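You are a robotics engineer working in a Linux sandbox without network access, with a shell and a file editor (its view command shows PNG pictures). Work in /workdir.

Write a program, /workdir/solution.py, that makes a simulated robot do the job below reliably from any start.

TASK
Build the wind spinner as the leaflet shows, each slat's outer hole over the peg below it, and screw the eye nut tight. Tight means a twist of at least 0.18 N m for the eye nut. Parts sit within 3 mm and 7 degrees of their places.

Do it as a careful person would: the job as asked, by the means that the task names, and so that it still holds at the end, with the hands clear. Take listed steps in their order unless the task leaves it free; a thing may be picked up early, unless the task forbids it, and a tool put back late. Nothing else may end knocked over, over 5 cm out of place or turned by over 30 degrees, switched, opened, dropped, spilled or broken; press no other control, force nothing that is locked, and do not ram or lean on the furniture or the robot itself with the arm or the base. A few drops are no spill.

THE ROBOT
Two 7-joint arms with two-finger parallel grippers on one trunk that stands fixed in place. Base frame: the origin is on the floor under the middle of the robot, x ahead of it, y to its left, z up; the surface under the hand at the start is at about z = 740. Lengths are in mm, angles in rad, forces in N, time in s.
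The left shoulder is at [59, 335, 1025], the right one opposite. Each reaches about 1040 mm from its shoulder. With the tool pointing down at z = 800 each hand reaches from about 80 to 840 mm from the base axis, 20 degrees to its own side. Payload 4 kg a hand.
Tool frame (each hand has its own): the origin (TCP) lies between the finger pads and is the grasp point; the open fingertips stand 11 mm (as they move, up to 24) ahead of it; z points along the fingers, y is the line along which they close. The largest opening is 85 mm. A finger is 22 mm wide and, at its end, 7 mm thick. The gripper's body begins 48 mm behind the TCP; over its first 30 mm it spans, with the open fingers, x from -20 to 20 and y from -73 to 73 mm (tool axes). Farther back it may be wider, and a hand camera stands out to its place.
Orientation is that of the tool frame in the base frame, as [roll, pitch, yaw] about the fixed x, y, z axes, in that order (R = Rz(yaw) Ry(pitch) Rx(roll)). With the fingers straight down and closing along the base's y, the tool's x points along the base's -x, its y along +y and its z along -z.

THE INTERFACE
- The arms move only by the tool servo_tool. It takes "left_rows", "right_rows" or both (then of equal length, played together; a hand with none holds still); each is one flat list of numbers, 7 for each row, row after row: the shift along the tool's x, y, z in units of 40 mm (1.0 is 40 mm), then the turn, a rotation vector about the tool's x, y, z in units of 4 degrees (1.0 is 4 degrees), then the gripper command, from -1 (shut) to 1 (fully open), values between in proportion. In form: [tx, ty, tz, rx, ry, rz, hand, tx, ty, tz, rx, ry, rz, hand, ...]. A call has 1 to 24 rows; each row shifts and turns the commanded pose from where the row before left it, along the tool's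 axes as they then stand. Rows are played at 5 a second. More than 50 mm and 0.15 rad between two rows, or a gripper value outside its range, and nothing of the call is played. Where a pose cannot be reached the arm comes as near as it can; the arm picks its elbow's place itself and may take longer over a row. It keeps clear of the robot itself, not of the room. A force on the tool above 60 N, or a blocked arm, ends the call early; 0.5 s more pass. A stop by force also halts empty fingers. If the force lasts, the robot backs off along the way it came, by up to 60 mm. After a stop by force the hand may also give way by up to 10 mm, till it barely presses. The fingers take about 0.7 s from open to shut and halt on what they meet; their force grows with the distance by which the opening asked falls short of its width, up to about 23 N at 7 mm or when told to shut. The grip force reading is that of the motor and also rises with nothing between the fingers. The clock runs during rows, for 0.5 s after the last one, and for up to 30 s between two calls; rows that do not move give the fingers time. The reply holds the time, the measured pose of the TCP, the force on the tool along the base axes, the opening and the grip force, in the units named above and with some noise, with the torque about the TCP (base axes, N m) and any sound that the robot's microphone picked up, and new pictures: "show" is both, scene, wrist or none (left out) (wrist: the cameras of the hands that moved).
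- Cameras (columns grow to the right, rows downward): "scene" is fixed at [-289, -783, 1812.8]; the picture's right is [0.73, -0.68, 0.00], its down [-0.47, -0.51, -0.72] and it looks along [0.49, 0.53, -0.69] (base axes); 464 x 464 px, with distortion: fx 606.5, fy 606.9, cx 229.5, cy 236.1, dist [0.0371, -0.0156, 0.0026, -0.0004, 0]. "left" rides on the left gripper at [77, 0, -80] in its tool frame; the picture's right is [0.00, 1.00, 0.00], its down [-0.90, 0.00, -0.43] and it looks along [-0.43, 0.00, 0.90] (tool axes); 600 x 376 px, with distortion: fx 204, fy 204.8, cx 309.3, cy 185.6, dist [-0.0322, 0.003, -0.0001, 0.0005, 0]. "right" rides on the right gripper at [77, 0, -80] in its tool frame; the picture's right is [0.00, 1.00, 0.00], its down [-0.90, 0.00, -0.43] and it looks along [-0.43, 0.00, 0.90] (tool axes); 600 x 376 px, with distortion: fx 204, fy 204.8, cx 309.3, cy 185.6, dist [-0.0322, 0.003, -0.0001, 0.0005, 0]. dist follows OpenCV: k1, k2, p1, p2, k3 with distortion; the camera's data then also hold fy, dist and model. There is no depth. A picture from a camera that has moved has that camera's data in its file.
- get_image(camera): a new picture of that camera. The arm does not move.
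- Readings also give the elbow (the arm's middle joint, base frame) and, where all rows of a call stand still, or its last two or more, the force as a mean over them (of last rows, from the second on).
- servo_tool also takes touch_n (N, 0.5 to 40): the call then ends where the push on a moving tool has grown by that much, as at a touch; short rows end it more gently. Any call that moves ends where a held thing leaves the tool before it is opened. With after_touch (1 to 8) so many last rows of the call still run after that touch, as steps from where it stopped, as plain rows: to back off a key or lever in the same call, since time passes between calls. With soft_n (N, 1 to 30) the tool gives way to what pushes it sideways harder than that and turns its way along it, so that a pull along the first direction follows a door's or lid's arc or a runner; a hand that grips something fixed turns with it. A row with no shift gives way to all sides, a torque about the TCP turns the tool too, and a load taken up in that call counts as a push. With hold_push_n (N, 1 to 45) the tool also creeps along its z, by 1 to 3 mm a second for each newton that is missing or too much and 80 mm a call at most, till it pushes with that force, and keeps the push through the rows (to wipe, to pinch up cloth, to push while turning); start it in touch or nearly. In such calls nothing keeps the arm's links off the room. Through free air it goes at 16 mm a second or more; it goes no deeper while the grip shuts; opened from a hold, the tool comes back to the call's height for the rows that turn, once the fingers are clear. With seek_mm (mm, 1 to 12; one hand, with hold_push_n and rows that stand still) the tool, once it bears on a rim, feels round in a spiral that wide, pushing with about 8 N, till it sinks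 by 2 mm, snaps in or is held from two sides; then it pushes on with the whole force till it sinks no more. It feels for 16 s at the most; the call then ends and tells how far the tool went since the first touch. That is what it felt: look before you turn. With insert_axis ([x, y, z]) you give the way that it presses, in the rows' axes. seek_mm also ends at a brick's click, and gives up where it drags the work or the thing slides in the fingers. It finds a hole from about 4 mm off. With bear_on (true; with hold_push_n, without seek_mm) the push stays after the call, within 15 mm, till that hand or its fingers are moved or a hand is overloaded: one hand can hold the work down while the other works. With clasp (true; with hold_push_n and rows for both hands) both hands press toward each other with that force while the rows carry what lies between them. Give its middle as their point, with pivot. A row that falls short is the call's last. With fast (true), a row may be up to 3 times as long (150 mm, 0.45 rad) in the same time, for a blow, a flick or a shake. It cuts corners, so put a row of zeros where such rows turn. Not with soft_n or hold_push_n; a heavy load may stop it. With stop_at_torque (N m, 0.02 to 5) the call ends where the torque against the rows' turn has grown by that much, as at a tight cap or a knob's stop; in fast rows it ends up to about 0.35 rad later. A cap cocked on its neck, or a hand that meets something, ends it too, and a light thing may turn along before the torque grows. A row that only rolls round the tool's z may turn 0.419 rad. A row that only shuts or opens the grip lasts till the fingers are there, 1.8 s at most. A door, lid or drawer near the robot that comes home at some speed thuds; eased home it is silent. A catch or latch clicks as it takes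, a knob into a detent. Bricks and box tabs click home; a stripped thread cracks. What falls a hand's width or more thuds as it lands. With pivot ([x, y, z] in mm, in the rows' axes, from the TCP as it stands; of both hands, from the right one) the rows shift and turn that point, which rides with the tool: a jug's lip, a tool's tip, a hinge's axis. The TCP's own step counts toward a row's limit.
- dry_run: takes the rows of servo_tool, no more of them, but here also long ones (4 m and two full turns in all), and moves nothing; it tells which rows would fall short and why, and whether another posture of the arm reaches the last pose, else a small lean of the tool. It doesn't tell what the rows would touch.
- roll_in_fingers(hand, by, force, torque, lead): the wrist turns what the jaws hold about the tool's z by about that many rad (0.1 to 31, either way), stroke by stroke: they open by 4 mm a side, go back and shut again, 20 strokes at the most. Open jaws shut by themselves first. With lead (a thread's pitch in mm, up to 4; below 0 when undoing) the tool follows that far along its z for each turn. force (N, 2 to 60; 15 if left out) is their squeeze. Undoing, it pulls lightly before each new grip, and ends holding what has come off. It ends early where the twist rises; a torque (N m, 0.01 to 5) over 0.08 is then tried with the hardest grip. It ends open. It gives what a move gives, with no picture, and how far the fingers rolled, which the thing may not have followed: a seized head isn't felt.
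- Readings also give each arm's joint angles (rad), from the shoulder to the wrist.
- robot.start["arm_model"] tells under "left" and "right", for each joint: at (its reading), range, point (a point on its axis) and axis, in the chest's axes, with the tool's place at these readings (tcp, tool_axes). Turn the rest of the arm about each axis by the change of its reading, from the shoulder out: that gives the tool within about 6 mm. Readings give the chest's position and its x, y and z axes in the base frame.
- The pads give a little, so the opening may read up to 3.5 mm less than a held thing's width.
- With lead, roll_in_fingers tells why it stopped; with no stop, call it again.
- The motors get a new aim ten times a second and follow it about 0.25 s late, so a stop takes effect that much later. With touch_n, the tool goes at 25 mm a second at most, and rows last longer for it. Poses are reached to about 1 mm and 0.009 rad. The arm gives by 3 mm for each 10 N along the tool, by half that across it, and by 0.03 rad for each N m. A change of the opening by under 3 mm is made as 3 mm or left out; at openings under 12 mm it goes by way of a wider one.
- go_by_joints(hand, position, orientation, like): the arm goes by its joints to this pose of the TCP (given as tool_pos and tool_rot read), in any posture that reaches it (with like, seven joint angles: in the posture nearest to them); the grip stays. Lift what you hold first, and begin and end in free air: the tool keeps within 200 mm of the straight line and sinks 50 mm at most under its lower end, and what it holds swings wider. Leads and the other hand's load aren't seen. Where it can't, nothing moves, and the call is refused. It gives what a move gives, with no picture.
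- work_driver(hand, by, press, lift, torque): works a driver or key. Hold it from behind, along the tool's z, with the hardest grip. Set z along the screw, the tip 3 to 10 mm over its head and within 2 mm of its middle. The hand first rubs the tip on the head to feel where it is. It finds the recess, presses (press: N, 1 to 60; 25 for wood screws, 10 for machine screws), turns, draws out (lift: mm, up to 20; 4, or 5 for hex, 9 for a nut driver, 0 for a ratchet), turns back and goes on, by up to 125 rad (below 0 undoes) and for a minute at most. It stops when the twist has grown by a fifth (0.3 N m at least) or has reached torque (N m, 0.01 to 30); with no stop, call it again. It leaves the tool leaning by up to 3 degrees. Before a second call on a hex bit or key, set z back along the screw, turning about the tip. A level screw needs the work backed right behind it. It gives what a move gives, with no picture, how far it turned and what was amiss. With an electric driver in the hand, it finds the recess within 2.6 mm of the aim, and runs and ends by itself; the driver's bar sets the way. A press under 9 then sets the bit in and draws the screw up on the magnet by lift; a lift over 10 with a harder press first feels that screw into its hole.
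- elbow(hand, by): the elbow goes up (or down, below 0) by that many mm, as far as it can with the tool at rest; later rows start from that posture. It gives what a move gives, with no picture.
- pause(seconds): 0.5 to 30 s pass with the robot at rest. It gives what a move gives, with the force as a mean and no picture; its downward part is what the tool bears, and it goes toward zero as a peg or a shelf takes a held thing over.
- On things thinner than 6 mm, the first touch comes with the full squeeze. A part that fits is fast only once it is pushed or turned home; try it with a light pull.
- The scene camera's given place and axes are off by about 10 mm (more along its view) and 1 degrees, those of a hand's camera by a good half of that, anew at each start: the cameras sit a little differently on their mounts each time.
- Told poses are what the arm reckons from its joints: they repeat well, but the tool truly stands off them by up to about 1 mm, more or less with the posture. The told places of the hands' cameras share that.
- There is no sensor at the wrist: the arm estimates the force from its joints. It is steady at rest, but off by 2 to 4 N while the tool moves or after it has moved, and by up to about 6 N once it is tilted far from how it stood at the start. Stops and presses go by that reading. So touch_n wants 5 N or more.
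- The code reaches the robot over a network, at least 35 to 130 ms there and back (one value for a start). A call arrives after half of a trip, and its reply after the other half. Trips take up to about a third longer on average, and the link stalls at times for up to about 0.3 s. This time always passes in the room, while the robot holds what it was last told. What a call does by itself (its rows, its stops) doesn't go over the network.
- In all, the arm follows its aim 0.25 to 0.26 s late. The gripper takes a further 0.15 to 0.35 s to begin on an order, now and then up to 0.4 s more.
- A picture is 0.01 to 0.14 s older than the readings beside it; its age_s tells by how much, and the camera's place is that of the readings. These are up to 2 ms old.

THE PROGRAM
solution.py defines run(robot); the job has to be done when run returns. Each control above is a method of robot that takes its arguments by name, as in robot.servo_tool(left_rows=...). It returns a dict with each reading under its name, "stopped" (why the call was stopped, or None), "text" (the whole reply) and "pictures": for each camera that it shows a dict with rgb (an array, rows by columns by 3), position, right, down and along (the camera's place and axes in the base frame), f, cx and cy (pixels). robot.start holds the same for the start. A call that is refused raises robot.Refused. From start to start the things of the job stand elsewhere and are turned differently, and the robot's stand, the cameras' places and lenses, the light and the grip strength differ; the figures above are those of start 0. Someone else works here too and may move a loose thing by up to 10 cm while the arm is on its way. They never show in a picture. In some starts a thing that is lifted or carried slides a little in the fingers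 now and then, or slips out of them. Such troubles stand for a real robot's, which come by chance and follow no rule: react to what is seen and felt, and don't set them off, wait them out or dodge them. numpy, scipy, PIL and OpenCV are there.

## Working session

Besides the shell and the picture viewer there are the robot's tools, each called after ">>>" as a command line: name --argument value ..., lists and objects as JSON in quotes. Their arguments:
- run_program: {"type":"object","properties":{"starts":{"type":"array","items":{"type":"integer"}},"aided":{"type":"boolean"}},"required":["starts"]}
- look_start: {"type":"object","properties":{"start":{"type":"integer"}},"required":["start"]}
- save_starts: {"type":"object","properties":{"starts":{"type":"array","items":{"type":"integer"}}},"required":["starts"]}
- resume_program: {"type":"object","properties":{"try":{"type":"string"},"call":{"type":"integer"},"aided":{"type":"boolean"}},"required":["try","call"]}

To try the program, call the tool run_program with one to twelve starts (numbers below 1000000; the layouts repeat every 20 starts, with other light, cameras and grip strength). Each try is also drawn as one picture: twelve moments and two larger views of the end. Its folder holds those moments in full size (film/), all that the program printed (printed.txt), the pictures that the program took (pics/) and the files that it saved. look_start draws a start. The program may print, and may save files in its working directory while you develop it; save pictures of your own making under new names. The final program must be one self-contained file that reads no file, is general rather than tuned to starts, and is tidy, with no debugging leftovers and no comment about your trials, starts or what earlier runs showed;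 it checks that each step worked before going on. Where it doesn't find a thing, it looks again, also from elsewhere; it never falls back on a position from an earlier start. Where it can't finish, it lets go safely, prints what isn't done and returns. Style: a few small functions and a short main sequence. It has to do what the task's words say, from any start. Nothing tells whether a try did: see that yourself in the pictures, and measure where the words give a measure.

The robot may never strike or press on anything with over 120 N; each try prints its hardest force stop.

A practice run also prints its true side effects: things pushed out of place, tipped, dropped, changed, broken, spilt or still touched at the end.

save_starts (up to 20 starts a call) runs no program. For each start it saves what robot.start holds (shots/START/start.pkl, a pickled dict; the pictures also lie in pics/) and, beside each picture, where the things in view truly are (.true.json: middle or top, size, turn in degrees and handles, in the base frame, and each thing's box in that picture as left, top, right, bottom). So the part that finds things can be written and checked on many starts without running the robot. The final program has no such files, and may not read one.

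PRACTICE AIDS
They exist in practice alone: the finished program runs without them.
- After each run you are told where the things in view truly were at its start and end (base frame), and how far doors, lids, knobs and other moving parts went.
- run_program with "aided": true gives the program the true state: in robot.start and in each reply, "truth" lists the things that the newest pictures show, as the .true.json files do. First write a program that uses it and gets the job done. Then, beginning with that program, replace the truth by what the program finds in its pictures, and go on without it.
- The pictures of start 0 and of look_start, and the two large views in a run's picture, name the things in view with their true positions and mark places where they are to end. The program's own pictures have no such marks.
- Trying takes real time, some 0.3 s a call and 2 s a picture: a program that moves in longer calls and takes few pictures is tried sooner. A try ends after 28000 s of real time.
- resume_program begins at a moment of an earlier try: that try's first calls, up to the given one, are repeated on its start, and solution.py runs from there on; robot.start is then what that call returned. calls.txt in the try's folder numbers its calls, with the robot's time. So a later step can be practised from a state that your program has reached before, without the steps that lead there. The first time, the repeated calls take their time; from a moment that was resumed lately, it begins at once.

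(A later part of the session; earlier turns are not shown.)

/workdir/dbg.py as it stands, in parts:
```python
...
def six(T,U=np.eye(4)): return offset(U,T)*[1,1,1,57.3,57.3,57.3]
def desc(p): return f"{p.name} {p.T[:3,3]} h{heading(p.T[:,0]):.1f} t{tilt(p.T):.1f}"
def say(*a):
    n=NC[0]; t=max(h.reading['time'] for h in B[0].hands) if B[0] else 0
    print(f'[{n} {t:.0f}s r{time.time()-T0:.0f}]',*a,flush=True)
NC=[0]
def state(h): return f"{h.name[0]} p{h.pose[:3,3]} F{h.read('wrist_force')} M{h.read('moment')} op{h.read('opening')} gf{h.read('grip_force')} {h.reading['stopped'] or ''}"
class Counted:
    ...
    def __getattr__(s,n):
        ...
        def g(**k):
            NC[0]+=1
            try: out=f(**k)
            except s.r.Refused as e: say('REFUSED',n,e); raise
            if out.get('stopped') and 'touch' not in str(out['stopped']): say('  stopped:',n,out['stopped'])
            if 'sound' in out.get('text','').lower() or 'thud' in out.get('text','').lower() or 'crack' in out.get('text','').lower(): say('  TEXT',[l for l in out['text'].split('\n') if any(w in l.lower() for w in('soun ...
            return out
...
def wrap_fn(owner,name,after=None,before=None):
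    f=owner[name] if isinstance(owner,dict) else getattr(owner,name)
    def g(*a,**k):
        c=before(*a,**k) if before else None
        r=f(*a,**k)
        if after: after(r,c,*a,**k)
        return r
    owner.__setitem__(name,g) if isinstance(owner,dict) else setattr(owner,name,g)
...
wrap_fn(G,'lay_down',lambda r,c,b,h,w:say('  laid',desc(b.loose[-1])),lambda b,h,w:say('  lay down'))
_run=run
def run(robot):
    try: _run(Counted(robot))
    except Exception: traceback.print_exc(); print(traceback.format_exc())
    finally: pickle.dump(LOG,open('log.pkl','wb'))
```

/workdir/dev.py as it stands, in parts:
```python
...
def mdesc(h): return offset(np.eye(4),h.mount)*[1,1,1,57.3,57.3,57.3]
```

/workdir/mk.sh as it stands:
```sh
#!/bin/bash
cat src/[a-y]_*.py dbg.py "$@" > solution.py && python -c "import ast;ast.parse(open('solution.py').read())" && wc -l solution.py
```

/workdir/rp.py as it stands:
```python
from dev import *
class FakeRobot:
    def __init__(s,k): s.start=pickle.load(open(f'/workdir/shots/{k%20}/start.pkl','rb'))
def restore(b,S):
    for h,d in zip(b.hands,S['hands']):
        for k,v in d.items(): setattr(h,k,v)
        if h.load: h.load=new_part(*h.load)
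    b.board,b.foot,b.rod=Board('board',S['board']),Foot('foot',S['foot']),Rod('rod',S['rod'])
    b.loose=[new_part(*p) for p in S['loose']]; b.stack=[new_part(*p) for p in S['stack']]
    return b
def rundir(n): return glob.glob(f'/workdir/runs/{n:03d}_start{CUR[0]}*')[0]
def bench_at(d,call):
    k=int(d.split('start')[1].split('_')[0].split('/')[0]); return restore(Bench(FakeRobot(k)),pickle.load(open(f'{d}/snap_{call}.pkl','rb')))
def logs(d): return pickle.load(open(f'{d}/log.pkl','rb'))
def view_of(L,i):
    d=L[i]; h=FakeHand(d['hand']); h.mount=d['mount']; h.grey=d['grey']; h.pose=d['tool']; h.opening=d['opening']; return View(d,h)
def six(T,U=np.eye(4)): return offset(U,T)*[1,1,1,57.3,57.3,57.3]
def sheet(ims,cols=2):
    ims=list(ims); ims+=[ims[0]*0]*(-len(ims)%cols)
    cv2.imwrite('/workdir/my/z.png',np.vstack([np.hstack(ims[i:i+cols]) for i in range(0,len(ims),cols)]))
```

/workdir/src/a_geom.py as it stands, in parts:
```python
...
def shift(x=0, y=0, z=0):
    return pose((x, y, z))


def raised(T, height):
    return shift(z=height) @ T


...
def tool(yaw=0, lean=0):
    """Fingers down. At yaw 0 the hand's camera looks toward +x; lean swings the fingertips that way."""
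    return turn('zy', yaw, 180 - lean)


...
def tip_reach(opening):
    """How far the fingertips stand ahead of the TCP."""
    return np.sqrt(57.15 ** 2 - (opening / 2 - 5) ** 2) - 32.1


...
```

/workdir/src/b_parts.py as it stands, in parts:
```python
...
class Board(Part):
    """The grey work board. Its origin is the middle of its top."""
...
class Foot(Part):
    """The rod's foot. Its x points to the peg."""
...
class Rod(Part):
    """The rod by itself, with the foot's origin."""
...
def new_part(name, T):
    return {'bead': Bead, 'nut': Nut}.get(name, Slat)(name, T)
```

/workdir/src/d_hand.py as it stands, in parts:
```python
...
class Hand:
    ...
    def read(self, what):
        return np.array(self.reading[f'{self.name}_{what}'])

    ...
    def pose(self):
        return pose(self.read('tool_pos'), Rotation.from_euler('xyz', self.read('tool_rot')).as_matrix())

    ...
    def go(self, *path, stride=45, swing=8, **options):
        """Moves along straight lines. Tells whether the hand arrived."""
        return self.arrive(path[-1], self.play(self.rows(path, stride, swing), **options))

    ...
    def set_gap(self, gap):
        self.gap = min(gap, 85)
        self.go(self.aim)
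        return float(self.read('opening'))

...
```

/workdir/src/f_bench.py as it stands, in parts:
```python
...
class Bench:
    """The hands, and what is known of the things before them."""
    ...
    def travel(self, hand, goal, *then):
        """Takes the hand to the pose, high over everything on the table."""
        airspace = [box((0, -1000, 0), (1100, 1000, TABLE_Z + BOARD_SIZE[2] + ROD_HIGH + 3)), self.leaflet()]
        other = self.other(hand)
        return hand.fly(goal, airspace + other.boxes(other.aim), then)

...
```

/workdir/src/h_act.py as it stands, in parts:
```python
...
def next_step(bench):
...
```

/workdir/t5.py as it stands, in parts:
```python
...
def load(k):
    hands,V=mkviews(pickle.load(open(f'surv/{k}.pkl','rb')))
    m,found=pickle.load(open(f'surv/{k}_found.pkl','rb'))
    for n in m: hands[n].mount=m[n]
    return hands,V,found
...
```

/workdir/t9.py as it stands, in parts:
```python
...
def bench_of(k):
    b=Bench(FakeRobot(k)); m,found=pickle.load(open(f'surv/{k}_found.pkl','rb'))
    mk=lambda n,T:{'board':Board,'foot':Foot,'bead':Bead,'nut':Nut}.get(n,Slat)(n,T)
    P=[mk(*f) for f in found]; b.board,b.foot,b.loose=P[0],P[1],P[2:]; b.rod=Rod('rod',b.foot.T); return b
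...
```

View /workdir/runs/017_start22/film.png

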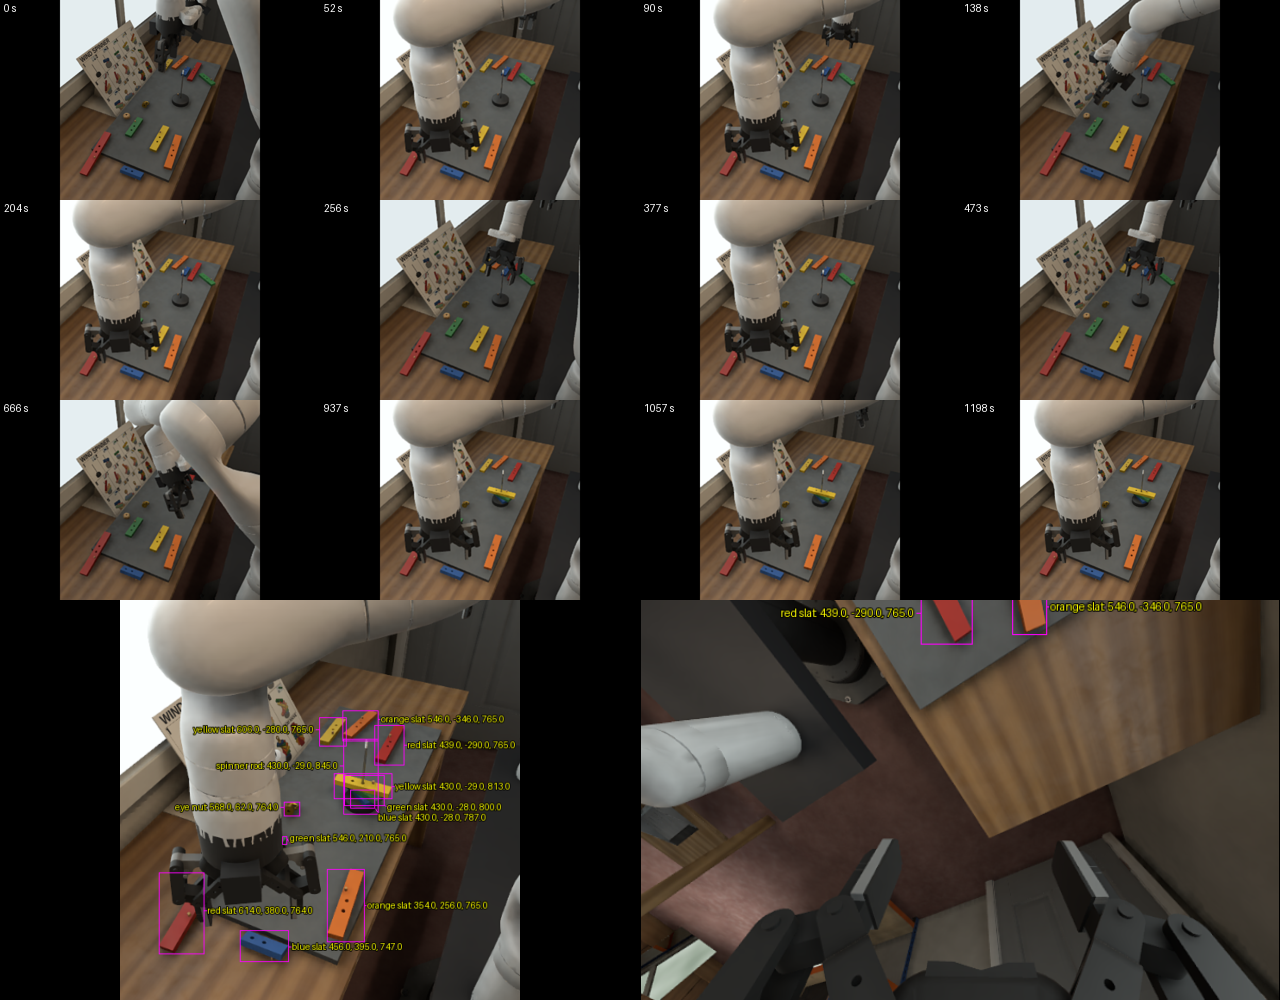

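```bash
cd /workdir && python - <<'E'
s=open('dbg.py').read()
s=s.replace("""            if out.get('stopped') and 'touch' not in str(out['stopped']): say('  stopped:',n,out['stopped'])
""","""            hs=[h for h in ('left','right') if k.get('hand')==h or f'{h}_rows' in k]
            opts={a:b for a,b in k.items() if a not in('left_rows','right_rows','show','position','orientation','like','hand')}
            for h in hs: TR.write(f"{NC[0]} {out['time']:.1f} {n[:5]} {h[0]} n{len(k.get(h+'_rows',[]))//7} {opts or ''} p{np.array(out[h+'_tool_pos'])} r{np.degrees(out[h+'_tool_rot']).round(1)} F{np.array(out[h+'_wrist_force'])} M{np.array(out[h+'_moment'])} op{out[h+'_opening']} gf{out[h+'_grip_force']} q{np.array(out[h+'_joint angles'])} {out['stopped'] or ''}\\n"); TR.flush()
            if out.get('stopped') and 'as was asked' not in str(out['stopped']): say('  stopped:',n,out['stopped'])
""")
s=s.replace("NC=[0]\n","NC=[0]; TR=open('trace.txt','w')\n")
s=s.replace("_run=run\n","""wrap_fn(Hand,'arrive',lambda r,c,s,goal,ran:(not r) and TR.write(f'   not arrived: miss {six(goal,s.pose)}\\n'))
def resume(robot,path,call):
    S=pickle.load(open(f'{path}/snap_{call}.pkl','rb')); NC[0]=call
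    k=int(path.split('start')[1].split('_')[0])
    if 'arm_model' not in robot.start:
        robot.start={**pickle.load(open(f'{path}/start.pkl','rb')),**robot.start}
    b=Bench(robot)
    for h,d in zip(b.hands,S['hands']):
        for k,v in d.items(): setattr(h,k,v)
        if h.load: h.load=new_part(*h.load)
    b.board,b.foot,b.rod=Board('board',S['board']),Foot('foot',S['foot']),Rod('rod',S['rod'])
    b.loose=[new_part(*p) for p in S['loose']]; b.stack=[new_part(*p) for p in S['stack']]
    return b
_run=run
""")
s=s.replace("    try: _run(Counted(robot))","    pickle.dump({k:v for k,v in robot.start.items() if k!='pictures'},open('start.pkl','wb'))\n    try: _run(Counted(robot))")
open('dbg.py','w').write(s)
E
cat > x_res.py <<'E'
def _run(robot):
    print(list(robot.start))
    b=resume(robot,'/workdir/runs/017_start22',30)
    try: next_step(b)
    except Mishap as e: say(e)
E
./mk.sh x_res.py
```

```text
1497 solution.py
```

>>> resume_program --try "017_start22" --call 30

```text
start 22: the program ran to its end; ended at 91 s after 8 calls; force stops 0; side effects: spinner slat5 is still touched; picture: runs/018_start22/film.png
truly, at the start (base frame, mm): spinner rod middle [430.0, -29.0, 845.0], turned 142.0 degrees; blue slat middle [456.0, 395.0, 747.0], turned -178.0 degrees; green slat middle [361.0, -248.0, 765.0], turned 145.0 degrees; yellow slat middle [426.0, 220.0, 765.0], turned -90.0 degrees; orange slat middle [546.0, -346.0, 765.0], turned -99.0 degrees; red slat middle [614.0, 380.0, 764.0], turned 94.0 degrees; red slat middle [442.0, -292.0, 765.0], turned -90.0 degrees; orange slat middle [354.0, 256.0, 765.0], turned -84.0 degrees; yellow slat middle [606.0, -280.0, 765.0], turned 90.0 degrees; green slat middle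 [546.0, 210.0, 765.0], turned -90.0 degrees; blue slat middle [486.0, -270.0, 765.0], turned -90.0 degrees; pine bead middle [606.0, 170.0, 764.0], turned -90.0 degrees; eye nut middle [568.0, 62.0, 764.0], turned 10.0 degrees; grey work board middle [486.0, -30.0, 747.0], turned -90.0 degrees; wind spinner leaflet middle [748.0, -30.0, 873.0], turned -90.0 degrees
truly, at the end (base frame, mm): spinner rod middle [430.0, -29.0, 845.0], turned 142.0 degrees; blue slat middle [456.0, 395.0, 747.0], turned -178.0 degrees; green slat middle [361.0, -248.0, 765.0], turned 145.0 degrees; yellow slat middle [426.0, 220.0, 765.0], turned -90.0 degrees; orange slat middle [546.0, -346.0, 765.0], turned -99.0 degrees; red slat middle [614.0, 380.0, 764.0], turned 94.0 degrees; red slat middle [442.0, -291.0, 766.0], turned -90.0 degrees; orange slat middle [354.0, 256.0, 765.0], turned -84.0 degrees; yellow slat middle [606.0, -280.0, 765.0], turned 90.0 degrees; green slat middle [546.0, 210.0, 765.0], turned -90.0 degrees; blue slat middle [486.0, -270.0, 765.0], turned -90.0 degrees; pine bead middle [606.0, 170.0, 764.0], turned -90.0 degrees; eye nut middle [568.0, 62.0, 764.0], turned 10.0 degrees; grey work board middle [486.0, -30.0, 747.0], turned -90.0 degrees; wind spinner leaflet middle [748.0, -30.0, 873.0], turned -90.0 degrees
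['stopped', 'text', 'time', 'left_tool_pos', 'left_tool_rot', 'left_wrist_force', 'left_mean force', 'left_moment', 'left_opening', 'left_grip_force', 'left_joint angles', 'left_elbow', 'right_tool_pos', 'right_tool_rot', 'right_wrist_force', 'right_mean force', 'right_moment', 'right_opening', 'right_grip_force', 'right_joint angles', 'right_elbow', "right joints allow a turn about the tool's z of", 'chest position', 'chest axes', 'pictures', 'arm_model']
[30 78s r31] == step 0 blue
[30 78s r32]   pick blue [ 485.42 -269.13  752.94] h90.0 t0.0 right lean 30 w28 op38 r8.7
[38 91s r37] the right hand was stopped on its way
```

```bash
cd /workdir && cat runs/018_start22/trace.txt; ls runs/018_start22/film runs/018_start22/pics; python - <<'E'
from rp import *
b=bench_at('runs/017_start22',30)
for p in b.loose: print(desc(p))
E
```

```text
31 79.2 servo r n1  p[ 399.7 -119.9 1014.6] r[180.  -20.2 -79.8] F[ 0.4 -0.1 -0.1] M[-0.03  0.08 -0.01] op85.0 gf0.1 q[ 0.81  0.38  0.05  1.55  0.28  1.42 -2.23] 
32 83.3 go_by r n0  p[ 485.6 -318.8 1014.7] r[179.7  30.1 -89.9] F[ 1.4 -0.6 -0.3] M[0.05 0.1  0.09] op85.0 gf0.0 q[-0.3   0.4   0.04  1.59 -0.52  1.37 -1.07] 
33 84.1 servo r n1  p[ 485.5 -318.1  990.2] r[179.7  30.1 -89.8] F[0.3 0.2 0.9] M[-0.06 -0.04  0.05] op85.0 gf0.1 q[-0.3   0.43  0.04  1.64 -0.53  1.31 -1.03] 
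34 85.5 servo r n4  p[ 485.2 -317.6  841.4] r[-179.8   30.1  -89.9] F[ 0.4 -0.2  2.9] M[-0.16  0.01 -0.08] op85.0 gf0.1 q[-0.34  0.66 -0.02  1.83 -0.61  0.93 -0.81] 
35 86.3 servo r n1  p[ 485.1 -317.7  841.9] r[-179.8   29.9  -89.9] F[ 0.3 -0.5  2.3] M[-0.08 -0.03 -0.08] op85.0 gf0.0 q[-0.34  0.65 -0.02  1.83 -0.61  0.93 -0.81] 
36 88.1 servo r n1  p[ 485.2 -317.7  841.9] r[-179.8   29.9  -89.9] F[ 0.4 -0.5  2.4] M[-0.09 -0.01 -0.07] op38.1 gf0.1 q[-0.34  0.65 -0.02  1.83 -0.61  0.93 -0.81] 
37 89.0 servo r n1  p[ 484.9 -297.6  807.2] r[-179.8   29.9  -89.9] F[ 0.1 -1.3  1.9] M[-0.03 -0.13 -0.06] op38.1 gf0.2 q[-0.32  0.72 -0.05  1.87 -0.66  0.83 -0.77] 
38 90.9 servo r n6 {'touch_n': 10} p[ 486.2 -284.7  785.6] r[-179.9   29.8  -90. ] F[-0.1 -4.6  9.9] M[0.1  0.2  0.06] op38.5 gf0.5 q[-0.3   0.76 -0.07  1.88 -0.69  0.76 -0.75] 
   not arrived: miss [-0.47  2.07 -4.45  0.25  0.12 -0.04]
runs/018_start22/film:
00_0s.png
01_5s.png
02_13s.png
03_23s.png
04_33s.png
05_45s.png
06_58s.png
07_68s.png
08_77s.png
09_83s.png
10_89s.png
11_91s.png

runs/018_start22/pics:
040_right.json
040_right.png
046_right.json
046_right.png
blue    [ 485.42 -269.13  752.94] head    90.0 tilt    0.0
green   [545.06 211.48 752.94] head    90.0 tilt    0.0
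yellow  [425.02 221.38 752.94] head    90.1 tilt    0.0
orange  [352.75 257.45 752.94] head    96.0 tilt    0.0
red     [ 441.37 -291.19  752.94] head    90.0 tilt    0.0
red     [613.28 380.33 751.95] head   -85.9 tilt    8.3
orange  [ 545.61 -345.2   752.94] head    80.9 tilt    0.0
yellow  [ 605.66 -279.14  752.94] head   -90.0 tilt    0.0
green   [ 360.3  -247.31  752.94] head   -35.3 tilt    0.0
blue    [454.76 392.88 756.14] head     1.9 tilt  157.2
bead    [605.29 171.5  752.94] head    -0.0 tilt    0.0
nut     [563.6   84.29 767.45] head     8.9 tilt  103.5
```

View /workdir/runs/018_start22/film.png

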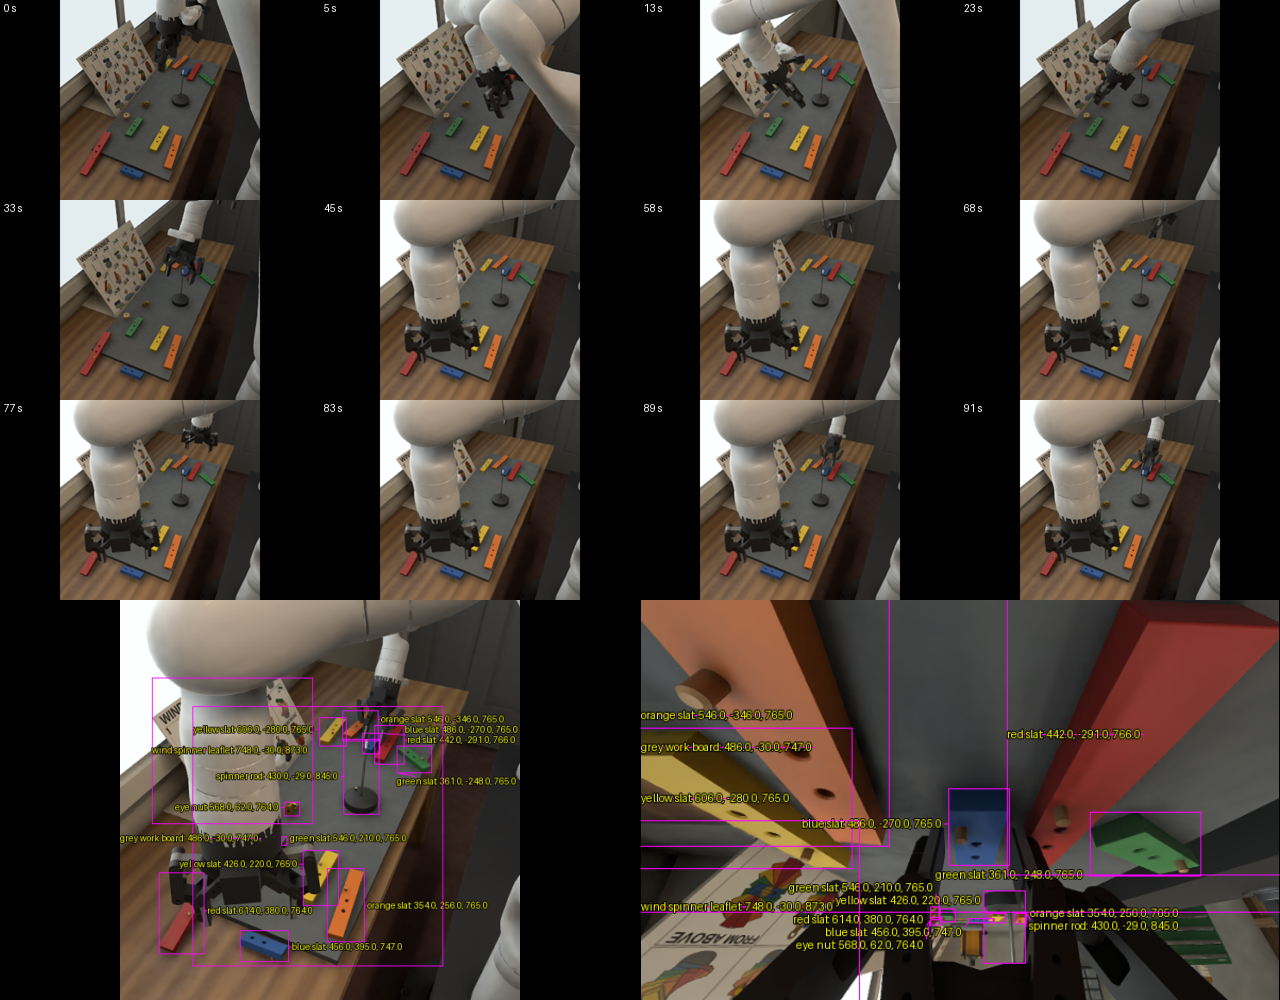

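```bash
cd /workdir && cat > x_res.py <<'E'
def _run(robot):
    b=resume(robot,'/workdir/runs/017_start22',30)
    h=b.hands[1]; h.gap=38
    T=shift(170,-520,990)@tool(-90)
    b.travel(h,T,shift(170,-520,740)@tool(-90)); h.set_gap(38)
    tip=tip_reach(38)
    def at(x,d): return shift(x,-520,740-d+tip)@tool(-90)
    h.go(at(170,4)); h.go(at(330,4),stride=10,touch_n=6); x0=h.pose[0,3]; say('edge',state(h))
    for d in (2,4,6,8,11,14,17,20,24,28,32,36,40,45,50,55,60):
        h.go(shift(-8)@h.aim); h.go(at(h.pose[0,3]-4,d)); h.go(h.aim); f0=h.read('wrist_force')
        h.go(at(x0+5,d),stride=1.5,touch_n=6)
        print(d,'true depth',round(740-(h.pose[2,3]-tip),1),'x',round(h.pose[0,3]-x0,2),'dF',h.read('wrist_force')-f0,'op',h.read('opening'))
    h.go(shift(-20)@h.aim); h.go(raised(h.aim,100))
    h.go(at(x0+60,-20)); h.go(at(x0+60,10),stride=1.5,touch_n=6); say('table top',h.pose[2,3]-tip,state(h))
    h.go(raised(h.aim,100))
    h.go(shift(400,-410,800)@tool(0)); h.set_gap(0); h.go(shift(400,-410,760)@tool(0),stride=1.5,touch_n=6); say('board top',h.pose[2,3]-tip_reach(0),state(h))
    h.go(raised(h.aim,100))
E
./mk.sh x_res.py
```

```text
1509 solution.py
```

>>> resume_program --try "017_start22" --call 30

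```text
start 22: the program ran to its end; ended at 211 s after 81 calls; force stops 1, the hardest at 60 N; side effects: none; picture: runs/019_start22/film.png
truly, at the start (base frame, mm): spinner rod middle [430.0, -29.0, 845.0], turned 142.0 degrees; blue slat middle [456.0, 395.0, 747.0], turned -178.0 degrees; green slat middle [361.0, -248.0, 765.0], turned 145.0 degrees; yellow slat middle [426.0, 220.0, 765.0], turned -90.0 degrees; orange slat middle [546.0, -346.0, 765.0], turned -99.0 degrees; red slat middle [614.0, 380.0, 764.0], turned 94.0 degrees; red slat middle [442.0, -292.0, 765.0], turned -90.0 degrees; orange slat middle [354.0, 256.0, 765.0], turned -84.0 degrees; yellow slat middle [606.0, -280.0, 765.0], turned 90.0 degrees; green slat middle [546.0, 210.0, 765.0], turned -90.0 degrees; blue slat middle [486.0, -270.0, 765.0], turned -90.0 degrees; pine bead middle [606.0, 170.0, 764.0], turned -90.0 degrees; eye nut middle [568.0, 62.0, 764.0], turned 10.0 degrees; grey work board middle [486.0, -30.0, 747.0], turned -90.0 degrees; wind spinner leaflet middle [748.0, -30.0, 873.0], turned -90.0 degrees
truly, at the end (base frame, mm): spinner rod middle [430.0, -29.0, 845.0], turned 142.0 degrees; blue slat middle [456.0, 395.0, 747.0], turned -178.0 degrees; green slat middle [361.0, -248.0, 765.0], turned 145.0 degrees; yellow slat middle [426.0, 220.0, 765.0], turned -90.0 degrees; orange slat middle [546.0, -346.0, 765.0], turned -99.0 degrees; red slat middle [614.0, 380.0, 764.0], turned 94.0 degrees; red slat middle [442.0, -292.0, 765.0], turned -90.0 degrees; orange slat middle [354.0, 256.0, 765.0], turned -84.0 degrees; yellow slat middle [606.0, -280.0, 765.0], turned 90.0 degrees; green slat middle [546.0, 210.0,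 765.0], turned -90.0 degrees; blue slat middle [486.0, -270.0, 765.0], turned -90.0 degrees; eye nut middle [568.0, 62.0, 764.0], turned 10.0 degrees; grey work board middle [486.0, -30.0, 747.0], turned -90.0 degrees
[34 110s r12] edge r p[ 315.3 -519.9  762.7] F[ 0.6 -0.6  0.6] M[0.09 0.13 0.06] op38.1 gf0.1 stopped in row 17 (right hand): the force on the tool changed by as much as was asked; the commanded pose now lies on the row's line, as far along as the tool got
2 true depth 0.6 x -8.4 dF [-5.4 -2.4 -0.2] op 38.1
4 true depth 7.3 x 1.8 dF [-5.6  0.9 -7.9] op 40.9
6 true depth 7.9 x 2.0 dF [-5.4 -1.5 -7.7] op 41.3
8 true depth 10.5 x 2.4 dF [-10.9  -0.6  -9.8] op 42.0
11 true depth 13.3 x 0.7 dF [-9.3 -0.6 -2.8] op 39.2
[55 136s r23]   stopped: servo_tool stopped in row 1 (right hand): the held thing left the tool; the commanded pose is now the measured one
14 true depth 13.8 x 1.2 dF [-6.   0.2 -2.8] op 40.9
[59 142s r25]   stopped: servo_tool stopped in row 1 (right hand): the held thing left the tool; the commanded pose is now the measured one
17 true depth 16.1 x -1.7 dF [-5.9  1.9 -2.4] op 36.8
20 true depth 20.2 x 0.7 dF [-4.5 -0.3 -2.6] op 42.7
[67 153s r28]   stopped: servo_tool stopped in row 1 (right hand): the held thing left the tool; the commanded pose is now the measured one
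24 true depth 23.7 x -0.4 dF [-5.1 -1.2 -2.2] op 42.0
28 true depth 27.5 x -7.1 dF [-6.7  0.2 -1.9] op 45.1
32 true depth 28.2 x -13.4 dF [-4.3  1.2 -6.2] op 45.5
36 true depth 29.1 x -18.9 dF [ -3.2   0.2 -16.5] op 45.5
40 true depth 29.8 x -27.9 dF [  0.5   0.8 -22.1] op 45.1
45 true depth 31.8 x -36.6 dF [ -1.9   1.9 -26.6] op 44.1
50 true depth 40.2 x -48.4 dF [  7.6   1.8 -30.3] op 37.4
[96 187s r40]   stopped: servo_tool stopped in row 1 (right hand): the force on the tool passed its limit at 60 N (the readings are from after the stop); the commanded pose is now the measured one
55 true depth 43.5 x -56.1 dF [0.2 0.  0.1] op 38.1
60 true depth 60.1 x -68.7 dF [ 2.1 -0.9 -1.9] op 38.1
[106 201s r46] table top 739.4913138578435 r p[ 376.1 -520.3  762.8] F[-0.3 -0.2  1.4] M[0.02 0.03 0.02] op38.1 gf0.2 stopped in row 15 (right hand): the force on the tool changed by as much as was asked; the commanded pose now lies on the row's line, as far along as the tool got
[110 210s r51] board top 754.0691428134091 r p[ 400.2 -409.7  778.9] F[ 1.5 -0.4  2.3] M[0.06 0.16 0.04] op0.0 gf19.8 stopped in row 16 (right hand): the force on the tool changed by as much as was asked; the commanded pose now lies on the row's line, as far along as the tool got
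```

```bash
cd /workdir && cat > x_res.py <<'E'
def _run(robot):
    b=resume(robot,'/workdir/runs/017_start22',30)
    h=b.hands[1]; h.gap=38
    T=shift(220,-520,990)@tool(-90)
    b.travel(h,T,shift(220,-520,740)@tool(-90)); h.set_gap(38)
    tip=tip_reach(38)
    def at(x,d): return shift(x,-520,740-d+tip)@tool(-90)
    x=225
    for d in (60,55,50,45,40,36,32,28,24,20,17,14,11,8,6,4):
        h.go(at(x,d)); h.go(h.aim); f0=h.read('wrist_force')
        h.go(at(285,d),stride=2.5,touch_n=5)
        print(d,'true depth',round(740-(h.pose[2,3]-tip),1),'x',round(h.pose[0,3],2),'dF',h.read('wrist_force')-f0,'op',h.read('opening'))
        x=h.pose[0,3]-6; h.go(at(x,d))
    h.go(raised(h.aim,100))
E
./mk.sh x_res.py
```

```text
1506 solution.py
```

>>> resume_program --try "017_start22" --call 30

```text
start 22: the program ran to its end; ended at 167 s after 67 calls; force stops 0; side effects: none; picture: runs/020_start22/film.png
truly, at the start (base frame, mm): spinner rod middle [430.0, -29.0, 845.0], turned 142.0 degrees; blue slat middle [456.0, 395.0, 747.0], turned -178.0 degrees; green slat middle [361.0, -248.0, 765.0], turned 145.0 degrees; yellow slat middle [426.0, 220.0, 765.0], turned -90.0 degrees; orange slat middle [546.0, -346.0, 765.0], turned -99.0 degrees; red slat middle [614.0, 380.0, 764.0], turned 94.0 degrees; red slat middle [442.0, -292.0, 765.0], turned -90.0 degrees; orange slat middle [354.0, 256.0, 765.0], turned -84.0 degrees; yellow slat middle [606.0, -280.0, 765.0], turned 90.0 degrees; green slat middle [546.0, 210.0, 765.0], turned -90.0 degrees; blue slat middle [486.0, -270.0, 765.0], turned -90.0 degrees; pine bead middle [606.0, 170.0, 764.0], turned -90.0 degrees; eye nut middle [568.0, 62.0, 764.0], turned 10.0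 degrees; grey work board middle [486.0, -30.0, 747.0], turned -90.0 degrees; wind spinner leaflet middle [748.0, -30.0, 873.0], turned -90.0 degrees
truly, at the end (base frame, mm): spinner rod middle [430.0, -29.0, 845.0], turned 142.0 degrees; blue slat middle [456.0, 395.0, 747.0], turned -178.0 degrees; green slat middle [361.0, -248.0, 765.0], turned 145.0 degrees; yellow slat middle [426.0, 220.0, 765.0], turned -90.0 degrees; orange slat middle [546.0, -346.0, 765.0], turned -99.0 degrees; red slat middle [614.0, 380.0, 764.0], turned 94.0 degrees; red slat middle [442.0, -292.0, 765.0], turned -90.0 degrees; orange slat middle [354.0, 256.0, 765.0], turned -84.0 degrees; yellow slat middle [606.0, -280.0, 765.0], turned 90.0 degrees; green slat middle [546.0, 210.0, 765.0], turned -90.0 degrees; blue slat middle [486.0, -270.0, 765.0], turned -90.0 degrees; eye nut middle [568.0, 62.0, 764.0], turned 10.0 degrees
60 true depth 60.1 x 245.7 dF [-0.5 -2.3 -0.7] op 38.1
55 true depth 55.0 x 247.6 dF [-3.2 -0.7  1.5] op 38.1
50 true depth 49.5 x 249.5 dF [-0.7 -2.4  1.3] op 38.1
45 true depth 45.3 x 253.3 dF [-1.   0.1 -0.2] op 38.1
40 true depth 39.8 x 265.5 dF [ 0.4 -1.3  2.7] op 38.1
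36 true depth 36.4 x 266.6 dF [-2.9 -1.6  1.7] op 37.4
32 true depth 32.5 x 267.0 dF [-3.3 -1.4 -0.9] op 38.1
28 true depth 27.6 x 267.6 dF [-1.2  0.5  0.1] op 37.4
24 true depth 24.0 x 267.5 dF [-2.2  0.3  1.2] op 37.4
20 true depth 20.1 x 267.6 dF [-0.5  1.1 -0.8] op 37.4
17 true depth 17.0 x 267.8 dF [-1.1  1.  -1.6] op 37.4
14 true depth 14.0 x 267.6 dF [-4.1 -0.3  0.7] op 38.1
11 true depth 10.6 x 268.2 dF [-0.4 -1.5  2.2] op 37.4
8 true depth 8.0 x 270.1 dF [-0.1  0.3  0.2] op 37.4
6 true depth 6.4 x 274.3 dF [-3.2  1.5  0.7] op 37.4
4 true depth 4.0 x 274.7 dF [-3.1 -3.  -1.5] op 37.4
```

```bash
cd /workdir && cat > x_res.py <<'E'
def _run(robot):
    b=resume(robot,'/workdir/runs/017_start22',30)
    h=b.hands[1]; h.gap=38
    T=shift(240,-520,990)@tool(-180)
    b.travel(h,T,shift(240,-520,740)@tool(-180)); h.set_gap(38)
    tip=tip_reach(38)
    def at(x,d): return shift(x,-520,740-d+tip)@tool(-180)
    x=250
    for d in (60,50,45,40,36,28,20,14,11,8,6,4):
        h.go(at(x,d)); h.go(h.aim); f0=h.read('wrist_force')
        h.go(at(300,d),stride=2.5,touch_n=5)
        print(d,'true depth',round(740-(h.pose[2,3]-tip),1),'x',round(h.pose[0,3],2),'dF',h.read('wrist_force')-f0,'op',h.read('opening'))
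        x=h.pose[0,3]-6; h.go(at(x,d))
    h.go(raised(h.aim,100))
E
./mk.sh x_res.py
```

```text
1506 solution.py
```

>>> resume_program --try "017_start22" --call 30

```text
start 22: the program ran to its end; ended at 143 s after 51 calls; force stops 0; side effects: none; picture: runs/021_start22/film.png
truly, at the start (base frame, mm): spinner rod middle [430.0, -29.0, 845.0], turned 142.0 degrees; blue slat middle [456.0, 395.0, 747.0], turned -178.0 degrees; green slat middle [361.0, -248.0, 765.0], turned 145.0 degrees; yellow slat middle [426.0, 220.0, 765.0], turned -90.0 degrees; orange slat middle [546.0, -346.0, 765.0], turned -99.0 degrees; red slat middle [614.0, 380.0, 764.0], turned 94.0 degrees; red slat middle [442.0, -292.0, 765.0], turned -90.0 degrees; orange slat middle [354.0, 256.0, 765.0], turned -84.0 degrees; yellow slat middle [606.0, -280.0, 765.0], turned 90.0 degrees; green slat middle [546.0, 210.0, 765.0], turned -90.0 degrees; blue slat middle [486.0, -270.0, 765.0], turned -90.0 degrees; pine bead middle [606.0, 170.0, 764.0], turned -90.0 degrees; eye nut middle [568.0, 62.0, 764.0], turned 10.0 degrees; grey work board middle [486.0, -30.0, 747.0], turned -90.0 degrees; wind spinner leaflet middle [748.0, -30.0, 873.0], turned -90.0 degrees
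truly, at the end (base frame, mm): spinner rod middle [430.0, -29.0, 845.0], turned 142.0 degrees; blue slat middle [456.0, 395.0, 747.0], turned -178.0 degrees; green slat middle [361.0, -248.0, 765.0], turned 145.0 degrees; yellow slat middle [426.0, 220.0, 765.0], turned -90.0 degrees; orange slat middle [546.0, -346.0, 765.0], turned -99.0 degrees; red slat middle [614.0, 380.0, 764.0], turned 94.0 degrees; red slat middle [442.0, -292.0, 765.0], turned -90.0 degrees; orange slat middle [354.0, 256.0, 765.0], turned -84.0 degrees; yellow slat middle [606.0, -280.0, 765.0], turned 90.0 degrees; green slat middle [546.0, 210.0, 765.0], turned -90.0 degrees; blue slat middle [486.0, -270.0, 765.0], turned -90.0 degrees; eye nut middle [568.0, 62.0, 764.0], turned 10.0 degrees
60 true depth 60.1 x 286.2 dF [-2.3  2.  -0.5] op 38.1
50 true depth 49.9 x 286.4 dF [-1.1  0.7  2.2] op 38.1
45 true depth 45.5 x 286.6 dF [-1.6  0.2  3.4] op 38.1
40 true depth 39.6 x 287.9 dF [-0.6 -1.3  0.5] op 38.1
36 true depth 36.0 x 289.1 dF [-1.6 -1.5  1.6] op 38.1
28 true depth 28.3 x 289.2 dF [-2.8  1.4  1.7] op 38.1
20 true depth 19.6 x 289.1 dF [-2.   0.1  0.3] op 38.1
14 true depth 14.5 x 289.2 dF [-1.2 -0.6  3.2] op 38.1
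11 true depth 10.5 x 289.3 dF [-1.1 -0.4  0.8] op 38.1
8 true depth 8.0 x 289.3 dF [-1.5  1.  -0.5] op 38.1
6 true depth 6.6 x 289.1 dF [-1.4  0.3  1.5] op 38.1
4 true depth 3.9 x 289.4 dF [-1.6  0.   1.1] op 38.1
```

```bash
cd /workdir && cat t9.py; ls surv my | head -80; python - <<'E'
from t9 import *
for k in range(20):
    b=bench_of(k); print(k, round(b.board.T[2,3],2), mdesc(b.hands[0]), mdesc(b.hands[1]))
E
```

```text
from dev import *
from t4 import tcmp
class FakeRobot:
    def __init__(s,k): s.start=pickle.load(open(f'shots/{k}/start.pkl','rb'))
def bench_of(k):
    b=Bench(FakeRobot(k)); m,found=pickle.load(open(f'surv/{k}_found.pkl','rb'))
    mk=lambda n,T:{'board':Board,'foot':Foot,'bead':Bead,'nut':Nut}.get(n,Slat)(n,T)
    P=[mk(*f) for f in found]; b.board,b.foot,b.loose=P[0],P[1],P[2:]; b.rod=Rod('rod',b.foot.T); return b
if __name__=='__main__':
  for k in map(int,sys.argv[1:]):
    hands,V=mkviews(pickle.load(open(f'surv/{k}.pkl','rb'))); TR=truth(k)
    b=Bench(FakeRobot(k)); b.hands=list(hands.values()); t=time.time(); ok=b.find_all(V)
    print(k,ok,'t',round(time.time()-t),'n',len(b.loose),'z',round(b.board.T[2,3],1))
    for p in [b.board,b.foot]+b.loose:
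        d,dh,dt,tt=tcmp(p,TR); ag=agreement(p,best_views(p.T[:3,3],V),b.covers() if p in b.loose else ())
        if norm(d)>2.5 or abs(dh)>2 or abs(dt)>3 or ag<0.55: print('   ',p.name,d,round(dh,1),round(dt,1),'tilt',tt['tilt'],'ag',round(ag,2))
    pickle.dump((dict((n,h.mount) for n,h in hands.items()),[(p.name,p.T) for p in [b.board,b.foot]+b.loose]),open(f'surv/{k}_found.pkl','wb'))
my:
close.png
geo_left.pkl
geo_right.pkl
hands.png
leaf0.png
leaf1.png
leaf2.png
leaf_all.png
o1.txt
o2.txt
prof
scenes0.png
scenes1.png
z.png

surv:
0.pkl
0_found.pkl
1.pkl
10.pkl
10_found.pkl
11.pkl
11_found.pkl
12.pkl
12_found.pkl
13.pkl
13_found.pkl
14.pkl
14_found.pkl
15.pkl
15_found.pkl
16.pkl
16_found.pkl
17.pkl
17_found.pkl
18.pkl
18_found.pkl
19.pkl
19_found.pkl
1_found.pkl
2.pkl
2_found.pkl
3.pkl
3_found.pkl
4.pkl
4_found.pkl
5.pkl
5_found.pkl
6.pkl
6_found.pkl
7.pkl
7_found.pkl
8.pkl
8_found.pkl
9.pkl
9_found.pkl
0 754.58 [0. 0. 0. 0. 0. 0.] [0. 0. 0. 0. 0. 0.]
1 754.21 [0. 0. 0. 0. 0. 0.] [0. 0. 0. 0. 0. 0.]
2 753.57 [0. 0. 0. 0. 0. 0.] [0. 0. 0. 0. 0. 0.]
3 754.07 [0. 0. 0. 0. 0. 0.] [0. 0. 0. 0. 0. 0.]
4 754.28 [0. 0. 0. 0. 0. 0.] [0. 0. 0. 0. 0. 0.]
5 753.57 [0. 0. 0. 0. 0. 0.] [0. 0. 0. 0. 0. 0.]
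6 754.19 [0. 0. 0. 0. 0. 0.] [0. 0. 0. 0. 0. 0.]
7 754.15 [0. 0. 0. 0. 0. 0.] [0. 0. 0. 0. 0. 0.]
8 754.35 [0. 0. 0. 0. 0. 0.] [0. 0. 0. 0. 0. 0.]
9 754.37 [0. 0. 0. 0. 0. 0.] [0. 0. 0. 0. 0. 0.]
10 753.73 [0. 0. 0. 0. 0. 0.] [0. 0. 0. 0. 0. 0.]
11 754.19 [0. 0. 0. 0. 0. 0.] [0. 0. 0. 0. 0. 0.]
12 754.34 [0. 0. 0. 0. 0. 0.] [0. 0. 0. 0. 0. 0.]
13 754.32 [0. 0. 0. 0. 0. 0.] [0. 0. 0. 0. 0. 0.]
14 753.91 [0. 0. 0. 0. 0. 0.] [0. 0. 0. 0. 0. 0.]
15 754.46 [0. 0. 0. 0. 0. 0.] [0. 0. 0. 0. 0. 0.]
16 754.37 [0. 0. 0. 0. 0. 0.] [0. 0. 0. 0. 0. 0.]
17 753.99 [0. 0. 0. 0. 0. 0.] [0. 0. 0. 0. 0. 0.]
18 754.17 [0. 0. 0. 0. 0. 0.] [0. 0. 0. 0. 0. 0.]
19 754.69 [0. 0. 0. 0. 0. 0.] [0. 0. 0. 0. 0. 0.]
```

```bash
cd /workdir && cat > x_res.py <<'E'
def _run(robot):
    b=resume(robot,'/workdir/runs/017_start22',328)
    try: next_step(b)
    except Mishap as e: say(e)
E
./mk.sh x_res.py
```

```text
1496 solution.py
```

>>> resume_program --try "017_start22" --call 328

```text
start 22: the program ran to its end; ended at 891 s after 25 calls; force stops 0; side effects: none; picture: runs/022_start22/film.png
truly, at the start (base frame, mm): spinner rod middle [430.0, -29.0, 845.0], turned 142.0 degrees; blue slat middle [456.0, 395.0, 747.0], turned -178.0 degrees; green slat middle [361.0, -248.0, 765.0], turned 145.0 degrees; yellow slat middle [426.0, 220.0, 765.0], turned -90.0 degrees; orange slat middle [546.0, -346.0, 765.0], turned -99.0 degrees; red slat middle [614.0, 380.0, 764.0], turned 94.0 degrees; red slat middle [442.0, -292.0, 765.0], turned -90.0 degrees; orange slat middle [354.0, 256.0, 765.0], turned -84.0 degrees; yellow slat middle [606.0, -280.0, 765.0], turned 90.0 degrees; green slat middle [546.0, 210.0, 765.0], turned -90.0 degrees; blue slat middle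 [486.0, -270.0, 765.0], turned -90.0 degrees; pine bead middle [606.0, 170.0, 764.0], turned -90.0 degrees; eye nut middle [568.0, 62.0, 764.0], turned 10.0 degrees; grey work board middle [486.0, -30.0, 747.0], turned -90.0 degrees; wind spinner leaflet middle [748.0, -30.0, 873.0], turned -90.0 degrees
truly, at the end (base frame, mm): spinner rod middle [430.0, -29.0, 845.0], turned 142.0 degrees; blue slat middle [456.0, 395.0, 747.0], turned -178.0 degrees; green slat middle [430.0, -28.0, 800.0], turned -18.0 degrees; yellow slat middle [430.0, -28.0, 813.0], turned -178.0 degrees; orange slat middle [546.0, -346.0, 765.0], turned -99.0 degrees; red slat middle [614.0, 380.0, 764.0], turned 94.0 degrees; red slat middle [439.0, -290.0, 765.0], turned -89.0 degrees; orange slat middle [354.0, 256.0, 765.0], turned -84.0 degrees; yellow slat middle [606.0, -280.0, 765.0], turned 90.0 degrees; green slat middle [546.0, 210.0, 765.0], turned -90.0 degrees; blue slat middle [430.0, -28.0, 787.0], turned 142.0 degrees; pine bead middle [606.0, 170.0, 764.0], turned -90.0 degrees; eye nut middle [568.0, 62.0, 764.0], turned 10.0 degrees; grey work board middle [486.0, -30.0, 747.0], turned -90.0 degrees; wind spinner leaflet middle [748.0, -30.0, 873.0], turned -90.0 degrees
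[328 843s r332] == step 2 yellow
[328 843s r333]   pick yellow [424.97 221.33 752.94] h90.0 t0.0 left lean 30 w28 op44 r9.1
[338 864s r344]   picked; hover fix [ 0.99 -0.19  0.85  0.02 -0.36 -0.2 ] l p[425.  173.2 990.3] F[-0.4  0.9 -1.2] M[ 0.33 -0.02 -0.02] op28.0 gf24.4 
[342 870s r350]    look 1 inhand [-1.28  1.2   0.29 -0.7   0.34 -0.01] ag 0.88
[344 874s r353]    look 2 inhand [-0.28 -0.12 -0.12  0.31  0.04  0.15] ag 0.92
[344 874s r353]    follow True rod moved [0.12 0.66] rod-top [ 0.76 -0.53] turn -0.0
[346 877s r355]    on rod; probe [0. 0.] l p[417.7 -28.8 951.9] F[ 0.1 -0.6 -2. ] M[ 0.35 -0.15  0.16] op28.0 gf24.2 
[348 884s r367]    set down; calls 2 height 1.1 l p[417.9 -28.9 829.8] F[-1.7  1.6  6.7] M[ 0.23 -0.24  0.04] op28.0 gf24.1 
[352 890s r371]    inspect True [0.   0.   0.   0.   0.   0.07]
```

```bash
cd /workdir && cat runs/022_start22/trace.txt | cut -c1-260
```

```text
329 848.6 go_by r n0  p[ 379.9 -520.8 1060.1] r[-179.9   -0.1   60. ] F[ 0.4 -0.5  0.5] M[ 0.15  0.07 -0.07] op85.0 gf0.0 q[-0.5   0.16  0.05  1.64 -0.01  1.35  1.6 ] 
330 852.5 go_by l n0  p[424.6 172.7 989.8] r[179.9  29.9 -89.9] F[1.  1.2 0.6] M[0.17 0.18 0.02] op85.0 gf0.0 q[ 0.69  0.49 -0.03  1.53  0.4   1.49  0.75] 
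331 853.9 servo l n4  p[425.1 171.8 841.8] r[179.9  30.  -89.9] F[-0.2 -0.6  1. ] M[ 0.28 -0.19 -0.01] op85.0 gf0.2 q[ 0.69  0.71 -0.02  1.71  0.44  1.13  0.58] 
332 854.7 servo l n1  p[424.9 172.1 841.8] r[179.9  29.8 -89.9] F[-0.1 -0.3  1.2] M[ 0.31 -0.13 -0.04] op85.0 gf0.0 q[ 0.69  0.7  -0.02  1.71  0.45  1.13  0.58] 
333 856.2 servo l n1  p[425.  172.  841.9] r[179.9  29.8 -89.9] F[-0.2 -0.3  1.2] M[ 0.31 -0.13 -0.04] op44.4 gf0.1 q[ 0.69  0.7  -0.02  1.71  0.44  1.13  0.58] 
334 857.0 servo l n1  p[424.2 193.4 807.7] r[-180.    30.4  -90.1] F[-0.3 -0.3  0.1] M[ 0.31 -0.06  0.03] op44.4 gf0.1 q[0.68 0.75 0.   1.78 0.48 1.02 0.56] 
335 859.0 servo l n7 {'touch_n': 10} p[424.5 208.3 781.9] r[-179.9   30.4  -90.1] F[ 1.2 -0.1  0.1] M[0.24 0.08 0.1 ] op44.4 gf0.0 q[0.66 0.79 0.02 1.82 0.51 0.93 0.53] 
336 860.5 servo l n1  p[425.  208.3 782. ] r[-179.9   30.3  -90.1] F[ 1.5 -0.3 -0.3] M[0.35 0.1  0.17] op28.0 gf23.7 q[0.66 0.79 0.02 1.82 0.51 0.93 0.53] 
337 862.7 servo l n1 {'touch_n': 15} p[424.7 208.6 822. ] r[-179.9   30.3  -90.1] F[ 0.7  0.2 -1.5] M[0.37 0.04 0.05] op28.0 gf24.1 q[0.66 0.71 0.02 1.81 0.48 1.02 0.59] 
338 864.1 servo l n4  p[425.  173.2 990.3] r[-179.9   30.3  -90.1] F[-0.4  0.9 -1.2] M[ 0.33 -0.02 -0.02] op28.0 gf24.4 q[ 0.68  0.49 -0.03  1.54  0.41  1.49  0.74] 
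339 864.9 servo l n1  p[ 425.2  172.6 1010.7] r[-179.9   30.3  -90.1] F[ 0.9  0.6 -0.5] M[0.31 0.15 0.16] op28.0 gf23.8 q[ 0.68  0.47 -0.04  1.5   0.41  1.54  0.77] 
340 868.6 go_by l n0  p[ 414.3   41.1 1009.8] r[ 179.8   30.  -178.2] F[ 0.3  0.3 -1.5] M[ 0.1  -0.05 -0.01] op28.0 gf23.6 q[ 0.97  0.2  -0.01  1.9   0.61  0.84  1.77] 
341 869.4 servo l n1  p[413.2  40.8 984.4] r[ 179.8   30.1 -178.2] F[-0.9  0.2 -1.9] M[ 0.3  -0.19  0.1 ] op28.0 gf24.1 q[0.98 0.24 0.   1.95 0.65 0.77 1.7 ] 
342 870.2 servo l n1  p[413.3  41.  984.7] r[ 179.8   30.  -178.2] F[-0.8  0.2 -2. ] M[ 0.25 -0.28  0.06] op28.0 gf23.2 q[0.98 0.24 0.   1.95 0.65 0.78 1.7 ] 
343 872.4 servo l n4  p[418.3 -98.2 984.9] r[ 179.8   30.  -178.2] F[ 0.9  0.2 -3.1] M[ 0.21 -0.14 -0.01] op28.0 gf23.6 q[ 1.11  0.49 -0.03  1.55  0.61  0.98  1.66] 
344 874.0 servo l n1  p[418.3 -98.1 984.8] r[ 179.8   30.  -178.2] F[ 1.   0.2 -3.1] M[ 0.2  -0.14 -0.01] op28.0 gf24.4 q[ 1.11  0.5  -0.03  1.55  0.61  0.98  1.66] 
345 875.2 servo l n2  p[418.2 -28.8 965. ] r[ 179.7   30.7 -178.2] F[ 0.2 -0.5 -1.6] M[ 0.21 -0.18  0.03] op28.0 gf24.3 q[ 1.06  0.39 -0.01  1.8   0.68  0.82  1.6 ] 
346 877.2 servo l n7 {'touch_n': 10} p[417.7 -28.8 951.9] r[ 179.5   30.6 -178.3] F[ 0.1 -0.6 -2. ] M[ 0.35 -0.15  0.16] op28.0 gf24.2 q[1.07 0.41 0.   1.81 0.7  0.79 1.57] 
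347 882.3 servo l n3 {'touch_n': 12} p[417.7 -28.9 839.7] r[ 179.5   30.6 -178.4] F[ 0.2 -0.5 -1.3] M[ 0.27 -0.11  0.08] op28.0 gf23.4 q[1.17 0.62 0.14 1.94 0.9  0.51 1.27] 
348 884.3 servo l n7 {'touch_n': 12} p[417.9 -28.9 829.8] r[ 179.7   30.7 -178.2] F[-1.7  1.6  6.7] M[ 0.23 -0.24  0.04] op28.0 gf24.1 q[1.18 0.64 0.16 1.95 0.92 0.48 1.23] 
   not arrived: miss [-0.22 -0.12 -4.04  0.1   0.34 -0.2 ]
349 886.0 servo l n1  p[417.8 -28.8 829.8] r[ 179.5   30.6 -178.3] F[-0.5  0.  -1.2] M[ 0.17 -0.26  0.06] op44.4 gf0.0 q[1.18 0.64 0.16 1.95 0.92 0.48 1.24] 
350 887.0 servo l n2  p[382.1 -30.6 886.8] r[ 179.7   30.6 -178.3] F[ 0.1 -0.3 -2.9] M[ 0.22 -0.32 -0.04] op44.4 gf0.1 q[1.2  0.5  0.07 1.95 0.82 0.65 1.32] 
351 888.9 servo l n1  p[382.4 -30.4 886.5] r[ 179.6   30.6 -178.3] F[ 0.  -0.2 -2.7] M[ 0.22 -0.33 -0.09] op85.0 gf0.0 q[1.2  0.5  0.07 1.95 0.82 0.65 1.32] 
352 889.7 servo l n1  p[382.4 -30.4 886.5] r[ 179.6   30.6 -178.3] F[ 0.  -0.2 -2.7] M[ 0.22 -0.33 -0.09] op85.0 gf0.0 q[1.2  0.5  0.07 1.95 0.82 0.65 1.32] 
353 891.1 servo l n3  p[382.8 -31.4 987.1] r[ 179.4   30.  -178.7] F[-0.7  0.6 -3.2] M[ 0.04 -0.35 -0.14] op85.0 gf0.0 q[ 1.11  0.34 -0.04  1.8   0.65  0.91  1.59] 
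```

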